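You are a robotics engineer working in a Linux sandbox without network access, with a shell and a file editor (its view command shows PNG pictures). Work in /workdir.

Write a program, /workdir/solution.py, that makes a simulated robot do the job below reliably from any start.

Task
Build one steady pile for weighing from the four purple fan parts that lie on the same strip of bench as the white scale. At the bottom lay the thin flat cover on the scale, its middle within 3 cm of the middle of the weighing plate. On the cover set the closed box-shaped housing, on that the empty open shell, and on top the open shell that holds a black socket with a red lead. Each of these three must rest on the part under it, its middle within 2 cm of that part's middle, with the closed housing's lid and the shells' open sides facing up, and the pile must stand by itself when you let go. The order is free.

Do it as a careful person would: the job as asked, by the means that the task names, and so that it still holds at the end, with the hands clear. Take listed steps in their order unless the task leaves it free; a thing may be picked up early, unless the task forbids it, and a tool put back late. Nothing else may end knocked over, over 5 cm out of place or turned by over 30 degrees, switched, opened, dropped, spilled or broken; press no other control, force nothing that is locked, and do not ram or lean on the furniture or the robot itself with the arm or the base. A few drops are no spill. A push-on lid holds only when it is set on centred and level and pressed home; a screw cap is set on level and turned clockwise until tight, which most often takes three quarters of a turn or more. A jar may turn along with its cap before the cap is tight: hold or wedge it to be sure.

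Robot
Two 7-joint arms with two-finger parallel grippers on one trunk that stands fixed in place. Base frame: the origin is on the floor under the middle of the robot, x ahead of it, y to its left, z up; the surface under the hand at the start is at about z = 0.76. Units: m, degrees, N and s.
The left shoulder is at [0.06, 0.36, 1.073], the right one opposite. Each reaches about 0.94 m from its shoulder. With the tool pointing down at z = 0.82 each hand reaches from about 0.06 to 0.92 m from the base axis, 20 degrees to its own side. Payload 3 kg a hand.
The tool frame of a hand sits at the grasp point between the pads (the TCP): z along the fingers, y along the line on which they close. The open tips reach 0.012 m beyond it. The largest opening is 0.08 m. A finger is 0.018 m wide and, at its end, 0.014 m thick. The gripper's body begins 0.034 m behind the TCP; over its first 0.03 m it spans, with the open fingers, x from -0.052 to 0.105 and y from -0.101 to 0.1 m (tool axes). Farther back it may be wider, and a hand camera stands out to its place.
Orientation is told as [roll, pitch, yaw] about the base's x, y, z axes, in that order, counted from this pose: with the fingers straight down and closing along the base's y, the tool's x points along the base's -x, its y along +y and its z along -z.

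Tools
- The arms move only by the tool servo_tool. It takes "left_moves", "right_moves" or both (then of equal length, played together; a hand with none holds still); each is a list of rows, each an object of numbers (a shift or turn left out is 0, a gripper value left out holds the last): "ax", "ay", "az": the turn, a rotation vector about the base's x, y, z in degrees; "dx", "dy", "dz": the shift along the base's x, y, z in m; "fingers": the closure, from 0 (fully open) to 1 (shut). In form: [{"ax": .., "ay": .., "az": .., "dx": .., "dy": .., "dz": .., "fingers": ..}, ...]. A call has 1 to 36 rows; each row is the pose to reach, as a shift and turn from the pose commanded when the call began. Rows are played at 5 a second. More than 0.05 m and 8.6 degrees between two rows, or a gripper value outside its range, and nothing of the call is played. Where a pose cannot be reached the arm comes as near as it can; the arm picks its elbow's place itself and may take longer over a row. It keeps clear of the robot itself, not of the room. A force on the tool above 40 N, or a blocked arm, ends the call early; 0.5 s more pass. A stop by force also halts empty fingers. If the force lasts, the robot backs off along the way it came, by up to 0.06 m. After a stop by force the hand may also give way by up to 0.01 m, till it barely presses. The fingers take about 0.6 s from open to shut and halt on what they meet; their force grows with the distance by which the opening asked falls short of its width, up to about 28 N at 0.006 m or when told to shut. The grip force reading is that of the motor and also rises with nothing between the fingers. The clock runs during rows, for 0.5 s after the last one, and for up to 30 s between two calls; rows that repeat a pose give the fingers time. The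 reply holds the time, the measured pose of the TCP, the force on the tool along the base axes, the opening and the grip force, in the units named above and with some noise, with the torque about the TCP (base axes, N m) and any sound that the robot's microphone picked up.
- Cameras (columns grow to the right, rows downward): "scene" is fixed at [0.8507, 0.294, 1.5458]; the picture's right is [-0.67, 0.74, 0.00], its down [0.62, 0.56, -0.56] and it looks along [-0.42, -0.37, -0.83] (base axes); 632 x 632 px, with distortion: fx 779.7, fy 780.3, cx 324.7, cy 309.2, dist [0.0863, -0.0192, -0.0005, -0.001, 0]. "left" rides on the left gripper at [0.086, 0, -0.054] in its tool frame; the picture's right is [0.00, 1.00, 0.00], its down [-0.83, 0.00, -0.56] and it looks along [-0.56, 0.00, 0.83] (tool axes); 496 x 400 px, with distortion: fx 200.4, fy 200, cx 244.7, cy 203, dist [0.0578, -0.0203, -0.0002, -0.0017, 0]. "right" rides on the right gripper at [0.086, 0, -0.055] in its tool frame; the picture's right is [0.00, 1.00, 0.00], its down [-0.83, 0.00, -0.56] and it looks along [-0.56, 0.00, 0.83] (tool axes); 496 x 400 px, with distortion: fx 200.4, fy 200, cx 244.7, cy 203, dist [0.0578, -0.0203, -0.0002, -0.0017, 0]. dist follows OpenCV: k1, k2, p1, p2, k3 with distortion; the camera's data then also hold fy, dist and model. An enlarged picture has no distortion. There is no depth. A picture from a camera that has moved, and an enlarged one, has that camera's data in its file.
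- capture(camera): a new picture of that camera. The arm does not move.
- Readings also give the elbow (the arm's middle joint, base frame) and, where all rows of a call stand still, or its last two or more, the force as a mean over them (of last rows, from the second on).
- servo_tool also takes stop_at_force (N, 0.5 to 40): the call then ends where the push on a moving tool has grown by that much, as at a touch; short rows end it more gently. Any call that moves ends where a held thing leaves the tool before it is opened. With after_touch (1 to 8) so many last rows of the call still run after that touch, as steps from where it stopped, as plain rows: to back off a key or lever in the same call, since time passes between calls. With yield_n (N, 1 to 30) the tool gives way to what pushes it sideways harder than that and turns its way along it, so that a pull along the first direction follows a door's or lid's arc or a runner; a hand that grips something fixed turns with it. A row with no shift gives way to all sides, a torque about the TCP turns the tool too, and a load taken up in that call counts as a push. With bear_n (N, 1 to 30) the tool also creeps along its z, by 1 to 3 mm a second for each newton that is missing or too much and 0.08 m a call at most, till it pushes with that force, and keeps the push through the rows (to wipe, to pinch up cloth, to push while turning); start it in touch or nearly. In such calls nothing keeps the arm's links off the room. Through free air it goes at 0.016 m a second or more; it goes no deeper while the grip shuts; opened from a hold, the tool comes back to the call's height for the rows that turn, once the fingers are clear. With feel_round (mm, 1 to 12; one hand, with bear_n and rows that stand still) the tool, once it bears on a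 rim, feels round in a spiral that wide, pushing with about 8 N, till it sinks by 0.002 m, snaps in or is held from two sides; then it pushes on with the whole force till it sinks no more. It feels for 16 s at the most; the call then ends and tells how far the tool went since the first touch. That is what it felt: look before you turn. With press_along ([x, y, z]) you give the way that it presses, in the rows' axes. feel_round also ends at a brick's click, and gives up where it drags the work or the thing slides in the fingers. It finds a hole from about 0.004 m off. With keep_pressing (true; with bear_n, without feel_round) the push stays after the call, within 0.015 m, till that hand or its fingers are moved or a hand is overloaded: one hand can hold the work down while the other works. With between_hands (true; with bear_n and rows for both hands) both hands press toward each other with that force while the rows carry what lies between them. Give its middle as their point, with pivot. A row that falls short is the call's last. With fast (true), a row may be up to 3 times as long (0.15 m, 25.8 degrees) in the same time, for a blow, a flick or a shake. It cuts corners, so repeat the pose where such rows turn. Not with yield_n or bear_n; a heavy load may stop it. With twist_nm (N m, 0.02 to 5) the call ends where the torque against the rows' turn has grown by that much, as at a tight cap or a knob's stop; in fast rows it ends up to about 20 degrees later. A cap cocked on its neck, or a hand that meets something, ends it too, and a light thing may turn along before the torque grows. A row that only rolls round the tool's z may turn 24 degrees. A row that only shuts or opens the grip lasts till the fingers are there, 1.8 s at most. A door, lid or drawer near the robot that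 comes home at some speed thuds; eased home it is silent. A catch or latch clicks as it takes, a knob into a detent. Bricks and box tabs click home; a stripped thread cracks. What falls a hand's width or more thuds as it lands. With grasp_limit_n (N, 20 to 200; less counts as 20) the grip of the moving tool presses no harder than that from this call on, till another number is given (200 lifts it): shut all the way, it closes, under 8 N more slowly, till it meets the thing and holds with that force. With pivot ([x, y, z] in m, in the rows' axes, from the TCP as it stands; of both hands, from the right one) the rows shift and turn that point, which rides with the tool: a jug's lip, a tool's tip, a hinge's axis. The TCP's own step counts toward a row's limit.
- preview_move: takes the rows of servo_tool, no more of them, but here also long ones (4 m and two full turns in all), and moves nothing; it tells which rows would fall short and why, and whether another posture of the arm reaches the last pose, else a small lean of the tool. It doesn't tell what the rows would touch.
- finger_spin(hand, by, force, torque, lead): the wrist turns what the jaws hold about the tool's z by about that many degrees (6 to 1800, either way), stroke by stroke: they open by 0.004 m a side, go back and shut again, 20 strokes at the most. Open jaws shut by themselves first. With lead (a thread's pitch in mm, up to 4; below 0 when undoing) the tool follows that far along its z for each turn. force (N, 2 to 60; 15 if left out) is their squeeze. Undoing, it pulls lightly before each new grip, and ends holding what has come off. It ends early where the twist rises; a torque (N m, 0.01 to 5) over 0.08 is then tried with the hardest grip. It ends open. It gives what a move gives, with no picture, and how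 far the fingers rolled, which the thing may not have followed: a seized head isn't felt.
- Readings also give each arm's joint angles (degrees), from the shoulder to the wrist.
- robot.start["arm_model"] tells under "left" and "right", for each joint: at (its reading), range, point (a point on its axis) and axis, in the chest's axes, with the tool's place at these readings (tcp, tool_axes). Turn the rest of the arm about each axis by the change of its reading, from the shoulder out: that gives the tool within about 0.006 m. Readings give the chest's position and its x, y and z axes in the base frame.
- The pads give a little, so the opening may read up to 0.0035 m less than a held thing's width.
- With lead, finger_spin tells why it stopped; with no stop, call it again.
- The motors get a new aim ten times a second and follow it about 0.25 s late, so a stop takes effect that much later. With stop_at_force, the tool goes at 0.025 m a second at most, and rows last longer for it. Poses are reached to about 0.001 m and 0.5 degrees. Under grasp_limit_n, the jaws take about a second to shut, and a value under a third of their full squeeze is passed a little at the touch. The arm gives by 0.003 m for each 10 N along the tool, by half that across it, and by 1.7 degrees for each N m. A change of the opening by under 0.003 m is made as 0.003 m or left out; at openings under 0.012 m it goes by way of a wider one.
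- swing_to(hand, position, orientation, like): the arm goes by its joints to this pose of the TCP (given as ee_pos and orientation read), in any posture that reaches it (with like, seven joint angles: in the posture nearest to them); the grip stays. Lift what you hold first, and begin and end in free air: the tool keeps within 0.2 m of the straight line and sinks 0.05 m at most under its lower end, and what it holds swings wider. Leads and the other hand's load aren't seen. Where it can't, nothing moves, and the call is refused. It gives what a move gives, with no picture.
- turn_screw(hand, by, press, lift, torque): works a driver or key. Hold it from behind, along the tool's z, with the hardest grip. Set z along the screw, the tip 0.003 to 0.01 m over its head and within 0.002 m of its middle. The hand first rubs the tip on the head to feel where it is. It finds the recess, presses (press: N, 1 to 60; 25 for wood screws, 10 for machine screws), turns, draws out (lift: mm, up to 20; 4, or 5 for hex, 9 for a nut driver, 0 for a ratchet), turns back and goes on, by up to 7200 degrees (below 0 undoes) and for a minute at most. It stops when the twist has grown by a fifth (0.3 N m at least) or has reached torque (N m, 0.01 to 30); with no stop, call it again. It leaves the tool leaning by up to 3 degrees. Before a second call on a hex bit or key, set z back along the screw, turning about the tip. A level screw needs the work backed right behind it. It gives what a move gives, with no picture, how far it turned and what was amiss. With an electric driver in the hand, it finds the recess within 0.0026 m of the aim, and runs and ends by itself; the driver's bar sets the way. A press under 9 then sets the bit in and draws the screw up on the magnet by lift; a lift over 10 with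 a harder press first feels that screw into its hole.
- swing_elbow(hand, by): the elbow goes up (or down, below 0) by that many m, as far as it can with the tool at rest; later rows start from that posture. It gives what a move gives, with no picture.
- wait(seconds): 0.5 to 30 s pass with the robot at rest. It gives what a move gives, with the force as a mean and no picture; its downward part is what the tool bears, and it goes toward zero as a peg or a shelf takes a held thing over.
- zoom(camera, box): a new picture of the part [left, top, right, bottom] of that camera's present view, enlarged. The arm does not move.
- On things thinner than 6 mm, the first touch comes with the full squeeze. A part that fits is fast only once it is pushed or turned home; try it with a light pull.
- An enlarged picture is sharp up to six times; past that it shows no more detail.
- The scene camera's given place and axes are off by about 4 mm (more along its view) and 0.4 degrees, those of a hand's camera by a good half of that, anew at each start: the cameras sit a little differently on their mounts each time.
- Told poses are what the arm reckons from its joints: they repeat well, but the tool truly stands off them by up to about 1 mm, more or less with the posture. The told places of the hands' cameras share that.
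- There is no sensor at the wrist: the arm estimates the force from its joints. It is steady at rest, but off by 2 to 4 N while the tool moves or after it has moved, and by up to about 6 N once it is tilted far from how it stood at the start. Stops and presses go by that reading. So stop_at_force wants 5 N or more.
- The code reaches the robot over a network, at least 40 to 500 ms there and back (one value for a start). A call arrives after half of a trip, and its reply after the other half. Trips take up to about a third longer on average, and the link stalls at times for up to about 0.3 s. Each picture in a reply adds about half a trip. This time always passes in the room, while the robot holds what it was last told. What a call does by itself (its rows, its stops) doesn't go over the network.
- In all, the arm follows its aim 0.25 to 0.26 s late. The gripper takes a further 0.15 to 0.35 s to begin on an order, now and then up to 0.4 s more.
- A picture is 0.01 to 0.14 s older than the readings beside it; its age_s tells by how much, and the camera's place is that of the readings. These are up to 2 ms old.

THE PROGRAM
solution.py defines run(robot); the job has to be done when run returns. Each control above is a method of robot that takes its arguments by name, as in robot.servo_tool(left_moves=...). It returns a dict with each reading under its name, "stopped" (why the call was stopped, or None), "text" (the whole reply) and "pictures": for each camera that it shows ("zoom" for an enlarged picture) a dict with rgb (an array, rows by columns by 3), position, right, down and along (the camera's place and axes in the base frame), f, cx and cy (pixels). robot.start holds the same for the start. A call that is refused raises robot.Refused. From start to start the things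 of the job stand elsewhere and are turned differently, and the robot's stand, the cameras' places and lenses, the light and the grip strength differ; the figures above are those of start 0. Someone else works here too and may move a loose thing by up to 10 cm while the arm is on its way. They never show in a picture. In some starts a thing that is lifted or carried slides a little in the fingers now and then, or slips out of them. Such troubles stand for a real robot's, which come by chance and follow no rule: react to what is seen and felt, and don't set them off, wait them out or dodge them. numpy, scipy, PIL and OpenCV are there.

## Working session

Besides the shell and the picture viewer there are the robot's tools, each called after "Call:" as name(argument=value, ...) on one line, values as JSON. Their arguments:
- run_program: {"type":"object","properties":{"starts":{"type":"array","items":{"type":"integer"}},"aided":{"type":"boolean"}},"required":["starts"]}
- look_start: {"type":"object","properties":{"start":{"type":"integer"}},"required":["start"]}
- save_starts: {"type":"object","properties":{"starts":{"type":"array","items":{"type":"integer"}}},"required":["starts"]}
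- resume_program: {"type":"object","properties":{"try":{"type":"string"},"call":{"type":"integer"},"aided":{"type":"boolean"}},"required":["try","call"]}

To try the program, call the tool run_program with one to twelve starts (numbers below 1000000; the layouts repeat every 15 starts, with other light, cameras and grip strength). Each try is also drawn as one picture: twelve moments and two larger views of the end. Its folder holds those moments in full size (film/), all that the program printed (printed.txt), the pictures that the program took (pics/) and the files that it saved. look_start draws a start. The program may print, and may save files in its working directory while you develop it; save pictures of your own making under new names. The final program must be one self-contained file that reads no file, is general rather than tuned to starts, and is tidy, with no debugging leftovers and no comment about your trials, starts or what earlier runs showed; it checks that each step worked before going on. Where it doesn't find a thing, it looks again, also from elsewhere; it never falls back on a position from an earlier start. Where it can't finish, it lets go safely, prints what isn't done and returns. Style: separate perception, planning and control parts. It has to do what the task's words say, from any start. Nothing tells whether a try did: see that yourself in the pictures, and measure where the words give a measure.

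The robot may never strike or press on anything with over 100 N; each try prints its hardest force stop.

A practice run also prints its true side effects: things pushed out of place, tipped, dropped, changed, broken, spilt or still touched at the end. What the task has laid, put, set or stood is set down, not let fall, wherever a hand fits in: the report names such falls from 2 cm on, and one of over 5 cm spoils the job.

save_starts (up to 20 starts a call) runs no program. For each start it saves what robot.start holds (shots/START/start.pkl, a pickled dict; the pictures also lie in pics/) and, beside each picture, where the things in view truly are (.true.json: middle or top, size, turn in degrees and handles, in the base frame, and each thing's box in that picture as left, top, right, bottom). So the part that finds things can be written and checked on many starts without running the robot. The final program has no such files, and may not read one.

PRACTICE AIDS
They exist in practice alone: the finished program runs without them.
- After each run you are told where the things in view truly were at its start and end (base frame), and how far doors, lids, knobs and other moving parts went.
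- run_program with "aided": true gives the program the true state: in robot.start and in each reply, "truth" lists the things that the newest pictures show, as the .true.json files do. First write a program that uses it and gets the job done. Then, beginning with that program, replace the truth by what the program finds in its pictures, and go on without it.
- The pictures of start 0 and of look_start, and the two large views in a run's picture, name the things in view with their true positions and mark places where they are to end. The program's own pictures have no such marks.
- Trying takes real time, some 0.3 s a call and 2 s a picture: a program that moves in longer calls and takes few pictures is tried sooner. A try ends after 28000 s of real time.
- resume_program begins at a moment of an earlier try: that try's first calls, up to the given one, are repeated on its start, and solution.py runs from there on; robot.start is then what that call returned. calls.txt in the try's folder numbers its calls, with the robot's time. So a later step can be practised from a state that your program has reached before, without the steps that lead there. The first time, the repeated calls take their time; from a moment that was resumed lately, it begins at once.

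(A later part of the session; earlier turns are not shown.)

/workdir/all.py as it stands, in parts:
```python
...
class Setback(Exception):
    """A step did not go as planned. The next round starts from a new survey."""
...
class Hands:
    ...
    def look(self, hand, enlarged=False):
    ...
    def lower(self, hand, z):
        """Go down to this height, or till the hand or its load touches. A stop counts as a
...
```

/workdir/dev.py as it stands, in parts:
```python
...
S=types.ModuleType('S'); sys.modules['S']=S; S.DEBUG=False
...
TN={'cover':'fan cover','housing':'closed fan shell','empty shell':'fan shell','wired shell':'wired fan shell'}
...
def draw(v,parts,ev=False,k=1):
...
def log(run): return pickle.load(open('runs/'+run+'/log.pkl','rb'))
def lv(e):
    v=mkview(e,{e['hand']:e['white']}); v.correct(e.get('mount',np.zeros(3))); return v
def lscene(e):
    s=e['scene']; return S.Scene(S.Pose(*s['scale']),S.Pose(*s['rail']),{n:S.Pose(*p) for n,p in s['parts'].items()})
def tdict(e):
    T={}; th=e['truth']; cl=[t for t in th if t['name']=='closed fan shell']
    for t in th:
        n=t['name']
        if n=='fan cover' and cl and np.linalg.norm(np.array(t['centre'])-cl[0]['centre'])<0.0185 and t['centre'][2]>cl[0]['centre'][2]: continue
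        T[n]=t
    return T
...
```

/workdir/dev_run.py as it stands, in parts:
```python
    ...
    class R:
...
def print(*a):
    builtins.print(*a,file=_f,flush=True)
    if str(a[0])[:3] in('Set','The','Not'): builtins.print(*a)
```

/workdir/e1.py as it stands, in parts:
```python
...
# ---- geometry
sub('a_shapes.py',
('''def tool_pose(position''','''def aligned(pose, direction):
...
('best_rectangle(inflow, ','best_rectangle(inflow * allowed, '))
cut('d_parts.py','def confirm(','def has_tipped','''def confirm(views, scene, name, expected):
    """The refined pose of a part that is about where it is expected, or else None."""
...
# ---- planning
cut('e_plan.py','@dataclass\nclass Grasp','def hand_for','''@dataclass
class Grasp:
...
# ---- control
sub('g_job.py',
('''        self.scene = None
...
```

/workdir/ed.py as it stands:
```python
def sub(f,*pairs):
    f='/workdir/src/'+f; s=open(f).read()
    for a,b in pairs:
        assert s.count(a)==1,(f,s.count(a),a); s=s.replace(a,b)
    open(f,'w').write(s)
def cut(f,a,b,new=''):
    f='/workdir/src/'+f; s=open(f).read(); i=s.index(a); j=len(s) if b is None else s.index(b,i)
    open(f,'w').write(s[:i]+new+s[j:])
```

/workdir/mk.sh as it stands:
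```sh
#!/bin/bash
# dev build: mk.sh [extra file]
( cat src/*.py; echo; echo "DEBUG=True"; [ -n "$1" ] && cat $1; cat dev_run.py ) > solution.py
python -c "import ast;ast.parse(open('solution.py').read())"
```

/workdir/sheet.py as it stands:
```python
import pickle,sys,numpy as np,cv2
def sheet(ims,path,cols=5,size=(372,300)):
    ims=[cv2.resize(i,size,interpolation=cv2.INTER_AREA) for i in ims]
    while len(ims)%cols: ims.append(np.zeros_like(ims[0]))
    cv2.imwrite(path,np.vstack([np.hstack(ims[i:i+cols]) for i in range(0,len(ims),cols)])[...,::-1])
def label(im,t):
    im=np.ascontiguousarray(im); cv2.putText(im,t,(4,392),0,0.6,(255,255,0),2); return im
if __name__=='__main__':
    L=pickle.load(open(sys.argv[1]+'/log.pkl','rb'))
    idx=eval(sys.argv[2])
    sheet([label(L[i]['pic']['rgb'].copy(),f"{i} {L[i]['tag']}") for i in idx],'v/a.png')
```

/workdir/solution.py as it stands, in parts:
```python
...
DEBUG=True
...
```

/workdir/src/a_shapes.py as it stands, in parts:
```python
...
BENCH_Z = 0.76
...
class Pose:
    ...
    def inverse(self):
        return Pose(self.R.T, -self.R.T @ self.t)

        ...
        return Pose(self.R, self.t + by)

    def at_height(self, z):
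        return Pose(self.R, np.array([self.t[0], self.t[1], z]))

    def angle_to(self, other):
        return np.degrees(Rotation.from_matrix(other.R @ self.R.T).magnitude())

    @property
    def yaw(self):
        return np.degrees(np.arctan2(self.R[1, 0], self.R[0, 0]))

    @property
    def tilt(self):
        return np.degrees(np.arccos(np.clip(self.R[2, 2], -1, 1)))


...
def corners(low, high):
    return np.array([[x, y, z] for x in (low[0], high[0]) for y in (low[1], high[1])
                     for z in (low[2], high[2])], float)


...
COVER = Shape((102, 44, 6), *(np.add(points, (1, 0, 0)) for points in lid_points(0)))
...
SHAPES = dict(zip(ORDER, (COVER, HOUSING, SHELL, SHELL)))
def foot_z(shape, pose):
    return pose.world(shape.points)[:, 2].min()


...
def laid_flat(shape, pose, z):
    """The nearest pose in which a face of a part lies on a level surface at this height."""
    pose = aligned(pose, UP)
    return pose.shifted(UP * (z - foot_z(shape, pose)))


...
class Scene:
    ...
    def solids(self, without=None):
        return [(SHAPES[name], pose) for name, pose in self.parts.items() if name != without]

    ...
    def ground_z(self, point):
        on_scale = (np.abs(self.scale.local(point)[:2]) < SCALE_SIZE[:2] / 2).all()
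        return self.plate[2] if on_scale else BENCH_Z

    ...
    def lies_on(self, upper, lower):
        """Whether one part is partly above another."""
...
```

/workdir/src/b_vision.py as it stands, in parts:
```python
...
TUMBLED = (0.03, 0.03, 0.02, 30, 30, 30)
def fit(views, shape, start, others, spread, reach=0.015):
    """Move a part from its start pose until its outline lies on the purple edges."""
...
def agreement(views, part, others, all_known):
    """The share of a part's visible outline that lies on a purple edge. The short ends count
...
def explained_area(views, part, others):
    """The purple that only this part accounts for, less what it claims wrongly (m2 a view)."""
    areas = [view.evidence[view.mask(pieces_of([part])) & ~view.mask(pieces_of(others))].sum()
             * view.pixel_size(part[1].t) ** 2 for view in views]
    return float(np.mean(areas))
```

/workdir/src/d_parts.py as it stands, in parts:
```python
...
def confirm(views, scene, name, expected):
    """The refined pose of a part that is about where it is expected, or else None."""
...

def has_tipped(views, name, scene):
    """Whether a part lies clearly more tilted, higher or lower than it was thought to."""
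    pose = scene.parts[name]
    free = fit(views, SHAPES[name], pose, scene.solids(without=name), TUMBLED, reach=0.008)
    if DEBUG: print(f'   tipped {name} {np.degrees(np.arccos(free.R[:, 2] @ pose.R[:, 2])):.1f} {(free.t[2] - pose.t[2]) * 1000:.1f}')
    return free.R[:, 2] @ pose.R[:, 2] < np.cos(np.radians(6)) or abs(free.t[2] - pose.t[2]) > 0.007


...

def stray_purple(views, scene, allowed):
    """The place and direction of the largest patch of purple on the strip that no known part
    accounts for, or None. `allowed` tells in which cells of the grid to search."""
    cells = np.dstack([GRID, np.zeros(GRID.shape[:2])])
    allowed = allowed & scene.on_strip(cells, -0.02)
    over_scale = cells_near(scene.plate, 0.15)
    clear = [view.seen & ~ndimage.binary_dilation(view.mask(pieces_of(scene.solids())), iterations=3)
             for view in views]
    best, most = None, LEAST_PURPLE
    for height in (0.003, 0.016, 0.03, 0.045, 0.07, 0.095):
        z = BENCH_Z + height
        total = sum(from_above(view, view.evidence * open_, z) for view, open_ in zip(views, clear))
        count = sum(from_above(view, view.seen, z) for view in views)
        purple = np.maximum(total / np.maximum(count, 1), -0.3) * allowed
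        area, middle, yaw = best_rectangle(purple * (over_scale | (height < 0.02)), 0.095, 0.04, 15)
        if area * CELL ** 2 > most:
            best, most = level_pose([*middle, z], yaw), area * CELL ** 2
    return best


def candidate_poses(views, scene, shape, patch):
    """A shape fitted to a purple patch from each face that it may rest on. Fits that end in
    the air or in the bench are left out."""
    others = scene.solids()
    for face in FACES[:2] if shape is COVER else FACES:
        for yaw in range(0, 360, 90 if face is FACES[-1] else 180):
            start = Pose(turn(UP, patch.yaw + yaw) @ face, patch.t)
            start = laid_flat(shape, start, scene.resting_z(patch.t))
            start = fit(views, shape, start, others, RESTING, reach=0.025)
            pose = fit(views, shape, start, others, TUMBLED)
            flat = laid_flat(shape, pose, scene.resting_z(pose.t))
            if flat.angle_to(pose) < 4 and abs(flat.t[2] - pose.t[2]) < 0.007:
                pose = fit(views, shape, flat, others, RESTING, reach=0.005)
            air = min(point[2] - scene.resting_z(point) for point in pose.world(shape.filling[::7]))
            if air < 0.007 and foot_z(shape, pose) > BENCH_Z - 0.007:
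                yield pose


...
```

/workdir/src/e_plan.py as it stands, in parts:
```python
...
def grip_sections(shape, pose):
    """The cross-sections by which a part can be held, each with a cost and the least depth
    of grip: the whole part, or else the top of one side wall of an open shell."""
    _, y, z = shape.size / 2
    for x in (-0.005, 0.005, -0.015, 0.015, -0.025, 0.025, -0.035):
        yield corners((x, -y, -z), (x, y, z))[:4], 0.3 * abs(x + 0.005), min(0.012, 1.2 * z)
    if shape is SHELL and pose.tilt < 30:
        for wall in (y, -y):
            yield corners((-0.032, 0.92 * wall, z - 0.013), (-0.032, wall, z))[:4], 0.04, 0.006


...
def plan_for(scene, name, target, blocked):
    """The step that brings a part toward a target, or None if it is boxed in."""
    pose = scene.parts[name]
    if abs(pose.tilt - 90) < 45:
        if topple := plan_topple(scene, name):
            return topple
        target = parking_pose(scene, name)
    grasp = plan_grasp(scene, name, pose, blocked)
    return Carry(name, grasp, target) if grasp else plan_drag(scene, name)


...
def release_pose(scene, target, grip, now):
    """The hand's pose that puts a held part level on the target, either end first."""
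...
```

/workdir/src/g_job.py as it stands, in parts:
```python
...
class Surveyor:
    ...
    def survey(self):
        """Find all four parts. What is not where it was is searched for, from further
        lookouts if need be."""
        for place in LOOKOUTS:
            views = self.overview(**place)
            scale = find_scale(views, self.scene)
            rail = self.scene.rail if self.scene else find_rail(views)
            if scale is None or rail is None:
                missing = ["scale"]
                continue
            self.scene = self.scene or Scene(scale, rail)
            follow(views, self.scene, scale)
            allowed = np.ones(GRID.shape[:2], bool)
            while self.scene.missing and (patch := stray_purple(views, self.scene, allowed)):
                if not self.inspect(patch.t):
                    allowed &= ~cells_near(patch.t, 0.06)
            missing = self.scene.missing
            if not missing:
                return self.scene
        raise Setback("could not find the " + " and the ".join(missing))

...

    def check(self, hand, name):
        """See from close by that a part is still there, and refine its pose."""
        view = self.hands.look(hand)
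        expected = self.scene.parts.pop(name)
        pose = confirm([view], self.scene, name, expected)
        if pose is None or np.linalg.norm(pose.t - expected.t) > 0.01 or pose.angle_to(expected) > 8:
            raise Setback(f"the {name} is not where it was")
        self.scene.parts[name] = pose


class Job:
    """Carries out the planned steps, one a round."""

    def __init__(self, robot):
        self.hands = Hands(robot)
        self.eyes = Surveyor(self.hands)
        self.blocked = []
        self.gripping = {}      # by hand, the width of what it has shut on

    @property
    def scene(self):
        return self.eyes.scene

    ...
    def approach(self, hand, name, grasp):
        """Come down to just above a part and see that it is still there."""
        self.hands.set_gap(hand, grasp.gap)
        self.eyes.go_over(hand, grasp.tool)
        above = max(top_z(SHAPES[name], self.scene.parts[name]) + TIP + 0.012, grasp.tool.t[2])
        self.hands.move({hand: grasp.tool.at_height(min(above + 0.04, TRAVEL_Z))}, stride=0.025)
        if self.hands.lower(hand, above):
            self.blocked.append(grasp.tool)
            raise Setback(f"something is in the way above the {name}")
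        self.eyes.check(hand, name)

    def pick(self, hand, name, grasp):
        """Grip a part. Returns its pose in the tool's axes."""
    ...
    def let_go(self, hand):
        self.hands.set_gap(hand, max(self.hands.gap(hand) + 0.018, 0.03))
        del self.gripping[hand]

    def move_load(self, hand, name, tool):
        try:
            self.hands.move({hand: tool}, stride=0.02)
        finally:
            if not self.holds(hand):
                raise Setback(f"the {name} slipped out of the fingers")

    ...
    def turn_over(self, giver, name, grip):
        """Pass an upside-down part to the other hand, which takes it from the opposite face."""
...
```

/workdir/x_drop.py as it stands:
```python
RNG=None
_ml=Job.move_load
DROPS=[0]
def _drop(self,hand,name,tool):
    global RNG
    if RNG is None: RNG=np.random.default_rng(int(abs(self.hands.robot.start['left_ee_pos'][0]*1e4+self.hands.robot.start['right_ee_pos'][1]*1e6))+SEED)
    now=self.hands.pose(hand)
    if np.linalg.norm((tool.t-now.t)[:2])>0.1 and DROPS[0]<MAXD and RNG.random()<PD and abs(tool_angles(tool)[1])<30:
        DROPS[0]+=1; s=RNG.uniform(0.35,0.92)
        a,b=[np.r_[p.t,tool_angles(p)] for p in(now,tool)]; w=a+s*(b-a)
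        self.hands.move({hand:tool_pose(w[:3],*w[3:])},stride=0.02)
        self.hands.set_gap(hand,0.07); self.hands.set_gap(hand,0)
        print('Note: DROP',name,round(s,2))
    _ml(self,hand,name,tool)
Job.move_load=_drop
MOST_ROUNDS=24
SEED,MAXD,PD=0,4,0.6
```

```bash
cd /workdir && sed -n '1,200p' runs/011_start1/dbg.txt | cut -c1-190 | grep -v "scale 0" | grep -v "confirm.* 0.9\|confirm.* 1.0"; echo; cat runs/011_start26/dbg.txt | cut -c1-190 | grep -v "scale 0" | grep -v "confirm.* 0.9\|confirm.* 1.0" | tail -32
```

```text
   identify [('wired shell', 35.7, 0, 91), ('empty shell', 31.5, 0, 91), ('cover', 28.5, 180, 90), ('cover', 27.7, 2, 91)]
   identify [('wired shell', 36.1, 0, 90), ('empty shell', 31.8, 0, 90), ('cover', 27.9, 173, 88), ('wired shell', 27.3, 4, -90)]
   identify [('wired shell', 36.1, 0, 90), ('empty shell', 31.7, 0, 90), ('cover', 28.0, 172, 88), ('wired shell', 27.3, 4, -90)]
   found wired shell [ 0.586 -0.31   0.774] [1.096 0.067 2.714]
   identify [('housing', 43.4, 0, 90), ('empty shell', 37.1, 0, 90), ('housing', 36.9, 180, 90), ('empty shell', 36.8, 0, -90)]
   found housing [ 0.686 -0.22   0.777] [1.096 0.067 2.714]
   identify [('cover', 25.3, 0, 90), ('cover', 24.3, 180, 90), ('cover', 14.8, 180, -90), ('cover', 14.8, 0, -90)]
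   identify [('cover', 28.9, 0, 90), ('cover', 26.5, 180, 90), ('cover', 18.1, 0, -90), ('cover', 15.5, 180, -90)]
   identify [('cover', 28.9, 0, 90), ('cover', 26.4, 180, 90), ('cover', 18.1, 0, -90), ('cover', 15.5, 180, -90)]
   found cover [0.513 0.145 0.763] [-2.568 -1.336  1.055]
   identify [('empty shell', 40.1, 0, 90), ('empty shell', 32.6, 5, -90), ('empty shell', 23.0, 84, -90), ('empty shell', 20.3, 85, 91)]
   found empty shell [0.685 0.12  0.773] [-2.568 -1.336  1.055]
110 Carry cover [0.513 0.145 0.763] 0 90 90.0 [0.513 0.14  0.772] 0.064 -> [ 0.617 -0.05   0.781]
   grip at [0.514 0.139 0.772] [-5.451 -0.29   9.306]
   laid [ 0.834 -0.674  0.084]
   tipped cover 1.1 -1.1
150 Carry housing [ 0.687 -0.22   0.777] 0 90 -90.0 [ 0.687 -0.225  0.775] 0.064 -> [ 0.619 -0.049  0.8  ]
   grip at [ 0.685 -0.226  0.775] [ 4.154  0.159 -1.893]
Note: DROP housing 0.82
Setback: the housing slipped out of the fingers
   identify [('housing', 43.3, 90, 155), ('housing', 36.6, 157, 155), ('housing', 33.3, 90, 155), ('housing', 32.7, 90, -24)]
   found housing [ 0.624 -0.13   0.8  ] [1.096 0.067 2.714]
199 Carry housing [ 0.624 -0.13   0.8  ] 90 155 -25.0 [ 0.629 -0.132  0.793] 0.053 -> [ 0.686 -0.22   0.776]
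   grip at [ 0.63  -0.132  0.794] [ 5.332  2.644 -6.124]
Note: DROP housing 0.77
Setback: the housing slipped out of the fingers
   identify [('housing', 41.3, 90, 105), ('housing', 36.3, 90, 105), ('housing', 35.7, 90, -75), ('housing', 35.5, 90, -75)]
   found housing [ 0.672 -0.198  0.782] [1.096 0.067 2.714]
259 Carry housing [ 0.672 -0.198  0.782] 90 105 -75.0 [ 0.673 -0.203  0.775] 0.053 -> [ 0.686 -0.22   0.776]
Setback: the housing is not where it was
   identify [('housing', 41.0, 90, 105), ('housing', 36.0, 90, 105), ('housing', 35.5, 90, -75), ('housing', 35.3, 90, -75)]
   found housing [ 0.672 -0.198  0.782] [1.096 0.067 2.714]
298 Carry housing [ 0.672 -0.198  0.782] 90 105 -75.0 [ 0.674 -0.203  0.775] 0.053 -> [ 0.686 -0.22   0.776]
Setback: the housing is not where it was
   identify [('housing', 41.2, 90, 105), ('housing', 36.1, 90, 105), ('housing', 35.6, 90, -75), ('housing', 35.4, 90, -75)]
   found housing [ 0.672 -0.198  0.782] [1.096 0.067 2.714]
337 Carry housing [ 0.672 -0.198  0.782] 90 105 -75.0 [ 0.674 -0.203  0.775] 0.053 -> [ 0.686 -0.22   0.776]
   grip at [ 0.673 -0.204  0.775] [ 6.004  5.289 -7.202]
   laid [-0.143  0.809  5.392]
   tipped cover 1.2 -1.3
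383 Slide housing [ 0.687 -0.219  0.782] 90 90 -0.0 [ 0.703 -0.219  0.816] 0.0 -> [ 0.04 -0.   -0.  ]
   identify [('housing', 43.9, 0, 90), ('housing', 37.4, 180, 90), ('housing', 33.8, 70, 90), ('housing', 33.5, 0, -90)]
   found housing [ 0.709 -0.221  0.777] [1.096 0.067 2.714]
422 Carry housing [ 0.709 -0.221  0.777] 0 90 -90.0 [ 0.709 -0.226  0.775] 0.064 -> [ 0.619 -0.047  0.8  ]
   grip at [ 0.709 -0.226  0.775] [ 3.769  0.047 -1.782]
Note: DROP housing 0.66
Setback: the housing slipped out of the fingers
   identify [('housing', 45.1, 0, 155), ('housing', 40.6, 104, 155), ('housing', 39.3, 180, 155), ('housing', 36.9, 176, -25)]
   found housing [ 0.647 -0.107  0.795] [1.096 0.067 2.714]
476 Carry housing [ 0.647 -0.107  0.795] 0 155 -25.0 [ 0.651 -0.109  0.793] 0.064 -> [ 0.616 -0.032  0.8  ]
   grip at [ 0.651 -0.11   0.793] [ 4.252  0.246 -1.513]
   laid [0.963 0.582 0.106]
   tipped housing 2.9 0.1
515 Carry empty shell [0.687 0.121 0.773] 0 90 -90.0 [0.687 0.116 0.775] 0.064 -> [ 0.615 -0.031  0.831]
   grip at [0.684 0.114 0.775] [ 3.697 -0.082  1.43 ]
Setback: the empty shell slipped out of the fingers
   identify [('empty shell', 40.5, 0, 93), ('empty shell', 33.0, 5, -87), ('empty shell', 23.5, 85, 93), ('empty shell', 23.1, 84, -88)]
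   found empty shell [0.686 0.117 0.773] [-2.568 -1.336  1.055]
558 Carry empty shell [0.686 0.117 0.773] 0 93 -87.0 [0.686 0.112 0.775] 0.064 -> [ 0.615 -0.031  0.831]
   grip at [0.685 0.111 0.774] [ 3.757 -0.82   0.842]
Setback: a move was stopped: stopped in row 6 (left hand): the held thing left the tool; the commanded pose is now the measured one
   identify [('empty shell', 39.2, 0, 97), ('empty shell', 31.5, 0, -83), ('empty shell', 21.6, 84, 95), ('empty shell', 20.8, 82, -85)]
   found empty shell [0.685 0.111 0.773] [-2.568 -1.336  1.055]
610 Carry empty shell [0.685 0.111 0.773] 0 97 -83.0 [0.685 0.107 0.775] 0.064 -> [ 0.615 -0.031  0.831]
   confirm empty shell 0.02 [ 1.  0. -0.]
Setback: the empty shell is not where it was
   identify [('empty shell', 40.3, 0, 96), ('empty shell', 32.9, 0, -84), ('empty shell', 22.0, 83, -86), ('empty shell', 19.4, 97, -85)]
   found empty shell [0.689 0.21  0.773] [-2.568 -1.336  1.055]
650 Carry empty shell [0.689 0.21  0.773] 0 96 -84.0 [0.69  0.205 0.775] 0.064 -> [ 0.615 -0.031  0.831]
   grip at [0.69  0.204 0.775] [ 4.004 -1.225  1.657]
   laid [ 0.507 -0.529  0.657]
   tipped empty shell 8.5 -1.0
   identify [('empty shell', 15.2, 0, 180), ('empty shell', 13.7, 0, 0), ('empty shell', 12.4, 72, 179), ('empty shell', 10.5, 109, 3)]
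   found empty shell [ 0.613 -0.03   0.83 ] [-2.568 -1.336  1.055]
706 Carry wired shell [ 0.587 -0.311  0.774] 0 90 90.0 [ 0.587 -0.316  0.775] 0.064 -> [ 0.613 -0.03   0.858]
   confirm wired shell 0.86 [-1.  0.  0.]
   grip at [ 0.587 -0.316  0.775] [-5.462  0.609  1.482]
   laid [0.313 0.048 0.318]
   tipped wired shell 2.7 -2.6
The pile stands on the scale.

204 Carry housing [ 0.635 -0.221  0.777] 0 90 -90.0 [ 0.635 -0.226  0.775] 0.064 -> [ 0.564 -0.051  0.8  ]
   grip at [ 0.634 -0.225  0.775] [ 3.904  0.205 -1.419]
   laid [ 0.891 -0.035  0.019]
   tipped housing 0.7 0.4
238 Carry empty shell [0.636 0.12  0.774] 0 89 -91.0 [0.636 0.115 0.775] 0.064 -> [ 0.563 -0.051  0.831]
   grip at [0.635 0.115 0.775] [3.822 0.252 1.77 ]
Note: DROP empty shell 0.35
Setback: the empty shell slipped out of the fingers
   identify [('empty shell', 43.4, 13, 143), ('empty shell', 36.4, 14, -37), ('empty shell', 32.8, 63, 147), ('empty shell', 30.9, 66, -32)]
   found empty shell [0.607 0.079 0.782] [ 0.807  0.808 -5.08 ]
284 Carry empty shell [0.607 0.079 0.782] 13 143 -37.0 [0.61  0.076 0.793] 0.064 -> [ 0.563 -0.051  0.831]
   grip at [0.61  0.075 0.793] [ 4.327  0.684 10.688]
Note: DROP empty shell 0.61
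Setback: the empty shell slipped out of the fingers
   identify [('empty shell', 38.9, 0, -168), ('empty shell', 32.3, 5, 12), ('empty shell', 29.1, 71, -168), ('empty shell', 27.4, 69, 13)]
   found empty shell [0.585 0.01  0.792] [ 0.807  0.808 -5.08 ]
333 Carry empty shell [0.585 0.01  0.792] 0 -168 12.0 [0.612 0.037 0.807] 0.022 -> [ 0.564 -0.053  0.831]
   grip at [0.613 0.038 0.807] [ 31.754 -21.619  15.308]
   laid [ 0.678 -0.172  0.547]
   tipped empty shell 1.0 -0.6
368 Carry wired shell [ 0.535 -0.31   0.773] 0 90 90.0 [ 0.535 -0.315  0.775] 0.064 -> [ 0.563 -0.054  0.858]
   confirm wired shell 0.88 [-1. -0. -1.]
   grip at [ 0.534 -0.315  0.775] [-4.979 -0.413  1.626]
Note: DROP wired shell 0.9
Setback: the wired shell slipped out of the fingers
   identify [('wired shell', 36.7, 15, 90), ('wired shell', 30.5, 14, -90), ('wired shell', 24.8, 97, 75), ('wired shell', 24.4, 79, 79)]
   found wired shell [ 0.55  -0.157  0.786] [-0.011 -3.76   5.365]
416 Carry wired shell [ 0.55  -0.157  0.786] 15 90 90.0 [ 0.55  -0.162  0.785] 0.065 -> [ 0.563 -0.054  0.858]
   grip at [ 0.549 -0.162  0.786] [-5.297 -0.648  0.07 ]
   laid [ 0.404  0.571 -0.639]
   tipped wired shell 2.2 -1.9
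The pile stands on the scale.
```

```bash
cd /workdir && grep -A4 "^259 \|^298 \|^337 " runs/011_start1/dbg.txt | cut -c1-150; cat > t8.py <<'E'
from dev import *
L=log('011_start1'); ims=[]
for i,e in enumerate(L):
    if e['tag'].startswith('check') and 259<e['read']['time']<383:
        v=lv(e); sc=lscene(e); n='housing'
        p=S.fit([v],S.SHAPES[n],sc.parts[n],sc.solids(n),S.LEVEL)
        print(i,e['tag'],(p.t-sc.parts[n].t)*1000,p.angle_to(sc.parts[n]),sc.parts[n].t*1000,tdict(e)[TN[n]]['centre'],[t['centre'] for t in e['truth'] if t['name']=='fan cover'])
        ims+= [e['pic']['rgb'],draw(v,[(S.SHAPES[n],sc.parts[n])],True),draw(v,[(S.SHAPES[n],p)],True)]
sheet(ims[:6],'v/a.png',3,(496,400))
E
python t8.py
```

```text
259 Carry housing [ 0.672 -0.198  0.782] 90 105 -75.0 [ 0.673 -0.203  0.775] 0.053 -> [ 0.686 -0.22   0.776]
   confirm housing 1.00 [-0. -0. -1.]
   confirm housing 0.91 [6. 2. 2.]
Setback: the housing is not where it was
   scale 0.57 [0.54, 0.01]
--
298 Carry housing [ 0.672 -0.198  0.782] 90 105 -75.0 [ 0.674 -0.203  0.775] 0.053 -> [ 0.686 -0.22   0.776]
   confirm housing 0.99 [-0. -1. -0.]
   confirm housing 0.96 [7. 2. 1.]
Setback: the housing is not where it was
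   scale 0.56 [0.54, 0.01]
--
337 Carry housing [ 0.672 -0.198  0.782] 90 105 -75.0 [ 0.674 -0.203  0.775] 0.053 -> [ 0.686 -0.22   0.776]
   confirm housing 1.00 [ 0. -1. -1.]
   confirm housing 0.92 [5. 2. 1.]
   grip at [ 0.673 -0.204  0.775] [ 6.004  5.289 -7.202]
   laid [-0.143  0.809  5.392]
32 check/approach/pick [-0.1 -0.4 -0.6] 0.30779659178221597 [ 672.2 -198.2  782. ] [0.674, -0.197, 0.782] [[0.617, -0.048, 0.781], [0.658, -0.203, 0.782]]
33 check/pick/carry [5.5 1.9 1.7] 8.503240402115681 [ 672.1 -198.6  782. ] [0.674, -0.197, 0.782] [[0.617, -0.048, 0.781], [0.658, -0.203, 0.782]]
39 check/approach/pick [-0.4 -0.5 -0.5] 0.3656582241821989 [ 672.3 -198.2  782. ] [0.674, -0.197, 0.782] [[0.617, -0.048, 0.781], [0.658, -0.203, 0.782]]
40 check/pick/carry [6.8 1.9 1.1] 10.375034602862423 [ 671.9 -198.7  782. ] [0.674, -0.197, 0.782] [[0.617, -0.048, 0.781], [0.658, -0.203, 0.782]]
46 check/approach/pick [ 0.  -0.5 -0.6] 0.31225364942621714 [ 672.2 -198.2  782. ] [0.674, -0.197, 0.782] [[0.617, -0.048, 0.781], [0.658, -0.203, 0.782]]
47 check/pick/carry [4.9 1.8 1.4] 7.428685149347031 [ 672.2 -198.8  782. ] [0.674, -0.197, 0.782] [[0.617, -0.048, 0.781], [0.658, -0.203, 0.782]]
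```

View /workdir/v/a.png

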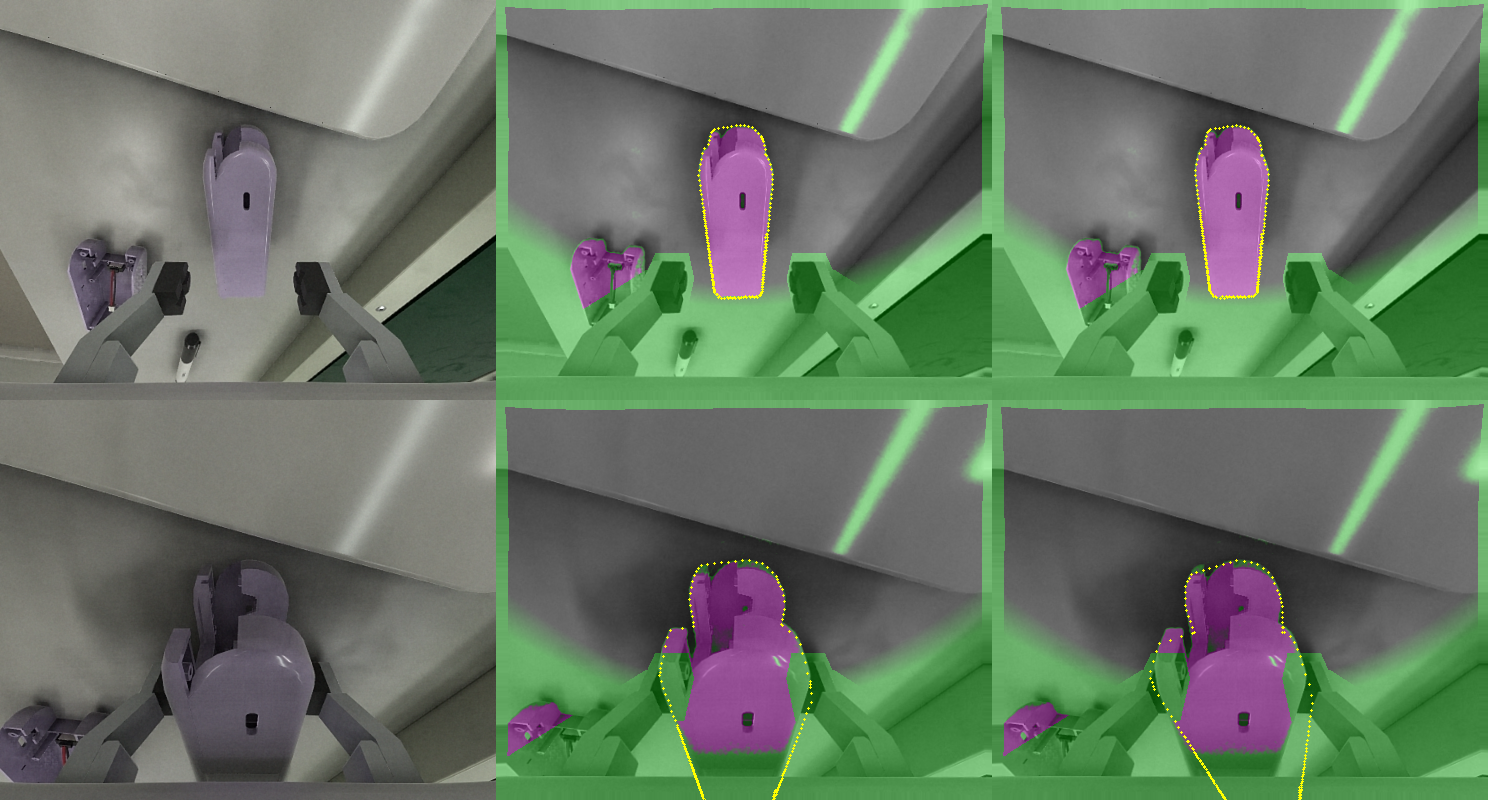

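```bash
cd /workdir && cat > e2.py <<'E'
from ed import *
sub('a_shapes.py',('''    @property
    def tilt(self):
        return np.degrees(np.arccos(np.clip(self.R[2, 2], -1, 1)))
''','''    @property
    def tilt(self):
        return np.degrees(np.arccos(np.clip(self.R[2, 2], -1, 1)))

    @property
    def is_standing(self):
        return abs(self.tilt - 90) < 45
'''))
cut('d_parts.py','def has_tipped','def stray_purple','''def has_tipped(views, scene, name):
    """Whether a part looks clearly more tilted, higher or lower than it was thought to lie."""
    shape, pose, others = SHAPES[name], scene.parts[name], scene.solids(without=name)
    free = fit(views, shape, pose, others, TUMBLED, reach=0.008)
    before, after = (agreement(views, (shape, each), others, True) for each in (pose, free))
    lean = np.degrees(np.linalg.norm(free.R[:, 2] - pose.R[:, 2]))
    if DEBUG: print(f'   tipped {name} {lean:.1f} {(free.t[2] - pose.t[2]) * 1000:.1f} {before:.2f} {after:.2f}')
    return (lean > 6 or abs(free.t[2] - pose.t[2]) > 0.007) and after > before + 0.02


def follow(views, scene, scale):
    """Keep in the scene the parts that the views confirm, and those that these lie on. A part
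    under another has either stayed or slid along with it, whichever the views favour."""
    on_scale = [name for name, pose in scene.parts.items() if scene.ground_z(pose.t) > BENCH_Z]
    if np.linalg.norm(scale.t - scene.scale.t) > 0.015:
        for name in on_scale:
            scene.parts[name] = scale @ scene.scale.inverse() @ scene.parts[name]
    scene.scale = scale
    old = replace(scene, parts=dict(scene.parts))
    for name, pose in sorted(old.parts.items(), key=lambda item: -item[1].t[2]):
        above = [other for other in scene.parts if other != name and old.lies_on(other, name)]
        if above:
            upper = min(above, key=lambda other: old.parts[other].t[2])
            slid = scene.parts[upper] @ old.parts[upper].inverse() @ pose
            scene.parts[name] = max(pose, slid, key=lambda each: explained_area(
                views, (SHAPES[name], each), scene.solids(without=name)))
            continue
        scene.parts[name] = confirm(views, scene, name, pose)
        if scene.parts[name] is None or (name in on_scale and not scene.missing
                                         and has_tipped(views, scene, name)):
            del scene.parts[name]


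def infer_hidden_cover(scene):
    """The cover may be hidden under a level part, which then lies that much higher."""
    for shape, pose in scene.solids():
        ground = scene.ground_z(pose.t)
        if pose.tilt < 4 and abs(foot_z(shape, pose) - ground - COVER.height) < 0.003:
            scene.parts["cover"] = laid_flat(COVER, pose, ground)


''')
sub('d_parts.py',
('abs(flat.t[2] - pose.t[2]) < 0.007','abs(flat.t[2] - pose.t[2]) < 0.003'),
('air < 0.007 and','air < 0.01 and'))
sub('e_plan.py',
('''    of grip: the whole part, or else the top of one side wall of an open shell."""
    _, y, z = shape.size / 2
    for x in (-0.005, 0.005, -0.015, 0.015, -0.025, 0.025, -0.035):
        yield corners((x, -y, -z), (x, y, z))[:4], 0.3 * abs(x + 0.005), min(0.012, 1.2 * z)
''','''    of grip: the whole part, or else the top of one side wall of an open shell. A part that
    stands on its side is held near the top, so that the pads meet its upper wall."""
    _, y, z = shape.size / 2
    sides = np.multiply((0.25, 1), np.copysign(y, pose.R[2, 1])) if pose.is_standing else (-y, y)
    for x in (-0.005, 0.005, -0.015, 0.015, -0.025, 0.025, -0.035):
        section = corners((x, sides[0], -z), (x, sides[1], z))[:4]
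        yield section, 0.3 * abs(x + 0.005), min(0.008 if pose.is_standing else 0.012, 1.2 * z)
'''),
('    if abs(pose.tilt - 90) < 45:','    if pose.is_standing:'))
cut('g_job.py','    def check(','\n\nclass Job','''    def check(self, hand, name):
        """See from close by that a part is still there. Returns its refined pose."""
        expected = self.scene.parts[name]
        pose = confirm([self.hands.look(hand)], self.scene, name, expected)
        if pose and np.linalg.norm(pose.t - expected.t) < 0.01 and pose.angle_to(expected) < 15:
            return pose
        del self.scene.parts[name]
        raise Setback(f"the {name} is not where it was")
''')
sub('g_job.py',
('''            raise Setback(f"something is in the way above the {name}")
        self.eyes.check(hand, name)''','''            raise Setback(f"something is in the way above the {name}")
        self.scene.parts[name] = self.eyes.check(hand, name)'''),
('''            missing = self.scene.missing
''','''            if self.scene.missing == ["cover"] and place:
                infer_hidden_cover(self.scene)
            missing = self.scene.missing
'''))
E
python e2.py; ./mk.sh x_drop.py; sed -n '/^class Surveyor/,/^class Job/p' src/g_job.py | head -60
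```

```text
class Surveyor:
    """Takes the hands' cameras round the bench and keeps the scene up to date."""

    def __init__(self, hands):
        self.hands = hands
        self.scene = None
        self.calibrated = set()

    def lookout(self, hand, aside=0.17, back=0.03, z=0.99, yaw=0):
        middle = self.scene.plate if self.scene else (0.65, 0.0)
        return tool_pose([middle[0] - back, middle[1] + SIDE[hand] * aside, z], SIDE[hand] * yaw)

    def go_over(self, hand, pose):
        """Bring an empty hand to a pose at travelling height, with the other out of the way."""
        other = other_hand(hand)
        for each in SIDE:
            self.hands.rise(each, TRAVEL_Z)
        self.hands.move({other: self.lookout(other, **OUT_OF_THE_WAY),
                         hand: pose.at_height(max(pose.t[2], TRAVEL_Z))})

    def overview(self, **place):
        for hand in SIDE:
            self.hands.rise(hand, TRAVEL_Z)
        self.hands.move({hand: self.lookout(hand, **place) for hand in SIDE}, gap=WIDEST_GAP)
        return [self.hands.look(hand) for hand in SIDE]

    def survey(self):
        """Find all four parts. What is not where it was is searched for, from further
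        lookouts if need be."""
        for place in LOOKOUTS:
            views = self.overview(**place)
            scale = find_scale(views, self.scene)
            rail = self.scene.rail if self.scene else find_rail(views)
            if scale is None or rail is None:
                missing = ["scale"]
                continue
            self.scene = self.scene or Scene(scale, rail)
            follow(views, self.scene, scale)
            allowed = np.ones(GRID.shape[:2], bool)
            while self.scene.missing and (patch := stray_purple(views, self.scene, allowed)):
                if not self.inspect(patch.t):
                    allowed &= ~cells_near(patch.t, 0.06)
            if self.scene.missing == ["cover"] and place:
                infer_hidden_cover(self.scene)
            missing = self.scene.missing
            if not missing:
                return self.scene
        raise Setback("could not find the " + " and the ".join(missing))

    def inspect(self, spot):
        """Look at a spot closely from three sides and add the part there to the scene."""
        hands, scene = self.hands, self.scene
        hand, views = hand_for(scene, spot), []
        for yaw in (-95, 0, 95):
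            self.go_over(hand, hands.viewpoint(hand, spot, yaw * SIDE[hand]))
            views.append(hands.look(hand, enlarged=True))
        if hand not in self.calibrated and not scene.is_near_plate(spot):
            self.calibrate(hand, views, spot)
        name, pose = identify(views, scene, spot)
        pose = pose and confirm(views, scene, name, pose)
```

```bash
cd /workdir && python - <<'E'
from ed import *
sub('d_parts.py',('''            scene.parts[name] = max(pose, slid, key=lambda each: explained_area(
                views, (SHAPES[name], each), scene.solids(without=name)))
''','''            hiding = [(SHAPES[other], scene.parts[other]) for other in above]
            scene.parts[name] = max(
                pose, slid, key=lambda each: explained_area(views, (SHAPES[name], each), hiding))
'''))
E
cat > x_flip.py <<'E'
_carry=Job.carry
FLIP=['housing','empty shell','wired shell']
def _flip(self,hand,step):
    name=step.name
    if name not in FLIP: return _carry(self,hand,step)
    hands,scene=self.hands,self.scene
    place=scene.parts[name]
    grip=self.pick(hand,name,step.grasp)
    FLIP.remove(name); print('Note: FLIP',name)
    self.move_load(hand,name,hands.pose(hand).at_height(0.9))
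    hand,grip=self.turn_over(hand,name,grip)
    goal=release_pose(scene,place,grip,hands.pose(hand))
    self.move_load(hand,name,goal.at_height(hands.pose(hand).t[2]))
    hands.lower(hand,goal.t[2]-0.012); self.let_go(hand)
Job.carry=_flip
E
./mk.sh x_flip.py
```

```text
(no output)
```

Call:
run_program(starts=[2], aided=true)

```text
start 2: the program ran to its end; ended at 592 s after 229 calls; force stops 0; side effects: fitted shell tipped; fitted shell was dropped, not set down; paired shell was dropped, not set down; picture: runs/012_start2/film.png
truly, at the start (base frame, m): fan cover middle [0.562, 0.142, 0.763], turned 90.0 degrees; kitchen scale pan top [0.662, -0.05, 0.778], turned 90.0 degrees; closed fan shell middle [0.735, -0.22, 0.774], turned 90.0 degrees; fan shell middle [0.735, 0.12, 0.774], turned 90.0 degrees; fan cover middle [0.735, -0.222, 0.79], turned 90.0 degrees; wired fan shell middle [0.635, -0.31, 0.774], turned 90.0 degrees; belt speed dial middle [0.664, 0.415, 0.827], turned to 0.0 degrees (shut -60.0, open 60.0); belt direction switch middle [0.734, 0.412, 0.827], turned to 0.0 degrees (shut 0.0, open 60.0); socket lead middle [0.636, -0.312, 0.779], turned to -80.0 degrees (shut 0.0, open 105.0); charging socket middle [0.635, -0.287, 0.766], turned 90.0 degrees; small button middle [0.649, -0.291, 0.764], turned 90.0 degrees; kitchen scale tare button middle [0.766, 0.005, 0.779], slid to -0.0 (shut 0.0, open 0.002); belt mains switch middle [0.734, 0.478, 0.827], turned to 60.0 degrees (shut 0.0, open 60.0); kitchen scale middle [0.68, -0.05, 0.769], turned 90.0 degrees; belt stop button middle [0.668, 0.525, 0.825], slid to -0.0 (shut 0.0, open 0.004); marker pen middle [0.715, -0.47, 0.769], turned 90.0 degrees
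truly, at the end (base frame, m): fan cover middle [0.667, -0.047, 0.781], turned 0.0 degrees; kitchen scale pan top [0.662, -0.05, 0.778], turned 90.0 degrees; closed fan shell middle [0.667, -0.048, 0.798], turned -179.0 degrees; fan shell middle [0.667, -0.049, 0.831], turned -180.0 degrees; fan cover middle [0.668, -0.048, 0.814], turned -179.0 degrees; wired fan shell middle [0.666, -0.053, 0.858], turned 90.0 degrees; small button middle [0.653, -0.034, 0.867], turned 90.0 degrees; charging socket middle [0.666, -0.03, 0.865], turned 90.0 degrees; kitchen scale tare button middle [0.766, 0.005, 0.779], slid to -0.0 (shut 0.0, open 0.002); kitchen scale middle [0.68, -0.05, 0.769], turned 90.0 degrees; belt speed dial middle [0.664, 0.415, 0.827], turned to 0.0 degrees (shut -60.0, open 60.0); marker pen middle [0.715, -0.47, 0.769], turned 90.0 degrees; belt direction switch middle [0.734, 0.412, 0.827], turned to 0.0 degrees (shut 0.0, open 60.0); belt mains switch middle [0.734, 0.478, 0.827], turned to 60.0 degrees (shut 0.0, open 60.0)
truly, parts that move: belt speed dial turns from -60 (shut) to 60 (open) degrees: 0 at the start, 0 to 0 on the way, 0 at the end; belt direction switch turns from 0 (shut) to 60 (open) degrees: 0 at the start, 0 to 0 on the way, 0 at the end; socket lead turns from 0 (shut) to 105 (open) degrees: -80 at the start, -102.3 to -80 on the way, -102.2 at the end; kitchen scale tare button slides from 0 (shut) to 2 (open) mm: -0 at the start, -0 to -0 on the way, -0 at the end; belt mains switch turns from 0 (shut) to 60 (open) degrees: 60 at the start, 60 to 60 on the way, 60 at the end; belt stop button slides from 0 (shut) to 4 (open) mm: -0 at the start, -0 to -0 on the way, -0 at the end
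Note: FLIP housing
Setback: the left hand could not reach [ 0.667 -0.207  0.985]
Setback: the left hand could not reach [ 0.667 -0.207  0.935]
Note: FLIP empty shell
Setback: row 1 steps farther than a row can; nothing moved
Note: FLIP wired shell
Setback: the left hand could not reach [ 0.667 -0.204  0.935]
The pile stands on the scale.
```

```bash
cd /workdir && cat runs/012_start2/dbg.txt | cut -c1-190 | grep -v "scale 0" | grep -v "confirm.* 0.9\|confirm.* 1.0" | tail -42
```

```text
   grip at [0.562 0.138 0.773] [-4.275  0.299  9.559]
   laid [-0.509 -0.478  0.148]
   tipped cover 0.6 0.2 0.98 0.98
158 Carry housing [ 0.735 -0.221  0.777] 0 90 -90.0 [ 0.735 -0.226  0.775] 0.064 -> [ 0.667 -0.049  0.8  ]
   grip at [ 0.736 -0.226  0.775] [ 4.812 -0.19  -1.215]
Note: FLIP housing
Setback: the left hand could not reach [ 0.667 -0.207  0.985]
   identify [('housing', 39.9, 180, -91), ('housing', 35.2, 0, -91), ('housing', 31.9, 0, 88), ('housing', 31.9, 70, -91)]
   found housing [ 0.669 -0.196  0.776] [ 0.821  1.675 -3.018]
234 Carry housing [ 0.669 -0.196  0.776] 180 -91 -91.0 [ 0.669 -0.191  0.775] 0.064 -> [ 0.667 -0.048  0.8  ]
   grip at [ 0.668 -0.194  0.775] [-4.21  -0.156 -1.255]
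Setback: the left hand could not reach [ 0.667 -0.207  0.935]
   identify [('housing', 34.7, 19, 83), ('housing', 30.6, 161, 83), ('housing', 27.7, 162, -97), ('housing', 26.9, 20, -97)]
   found housing [ 0.669 -0.226  0.789] [ 0.821  1.675 -3.018]
310 Carry housing [ 0.669 -0.226  0.789] 19 83 -97.0 [ 0.669 -0.231  0.789] 0.065 -> [ 0.667 -0.049  0.8  ]
   grip at [ 0.668 -0.231  0.789] [5.227 0.018 0.606]
   laid [ 0.609 -0.38   0.692]
   tipped housing 1.1 1.0 0.95 0.95
352 Carry empty shell [0.737 0.119 0.774] 0 89 -91.0 [0.737 0.114 0.775] 0.064 -> [ 0.667 -0.05   0.831]
   grip at [0.735 0.115 0.775] [4.963 0.19  1.476]
Note: FLIP empty shell
Setback: row 1 steps farther than a row can; nothing moved
   identify [('empty shell', 41.0, 0, 143), ('empty shell', 34.1, 9, -37), ('empty shell', 28.5, 72, -38), ('empty shell', 28.3, 72, 143)]
   found empty shell [0.711 0.118 0.774] [ 0.935  0.472 -4.8  ]
426 Carry empty shell [0.711 0.118 0.774] 0 143 -37.0 [0.715 0.115 0.775] 0.064 -> [ 0.667 -0.05   0.831]
   grip at [0.716 0.114 0.775] [5.293 0.177 1.562]
   laid [ 0.851 -0.795  0.438]
   tipped empty shell 0.8 -0.2 1.00 1.00
466 Carry wired shell [ 0.636 -0.311  0.773] 0 90 90.0 [ 0.636 -0.316  0.775] 0.064 -> [ 0.666 -0.051  0.858]
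   confirm wired shell 0.86 [-1.  1. -1.]
   grip at [ 0.634 -0.315  0.775] [-4.564 -0.374  1.726]
Note: FLIP wired shell
Setback: the left hand could not reach [ 0.667 -0.204  0.935]
   identify [('wired shell', 31.3, 0, 96), ('wired shell', 27.3, 0, -84), ('wired shell', 23.0, 101, 97), ('wired shell', 19.9, 79, -84)]
   found wired shell [ 0.666 -0.265  0.773] [ 0.821  1.675 -3.018]
545 Carry wired shell [ 0.666 -0.265  0.773] 0 96 96.0 [ 0.667 -0.27   0.775] 0.064 -> [ 0.666 -0.051  0.858]
   confirm wired shell 0.87 [-0.  1. -4.]
   confirm wired shell 0.77 [ 0. -0. -4.]
   grip at [ 0.667 -0.269  0.775] [-4.921  0.502  1.874]
   laid [ 0.587 -0.832  0.251]
   tipped wired shell 4.7 -2.3 0.93 0.93
The pile stands on the scale.
```

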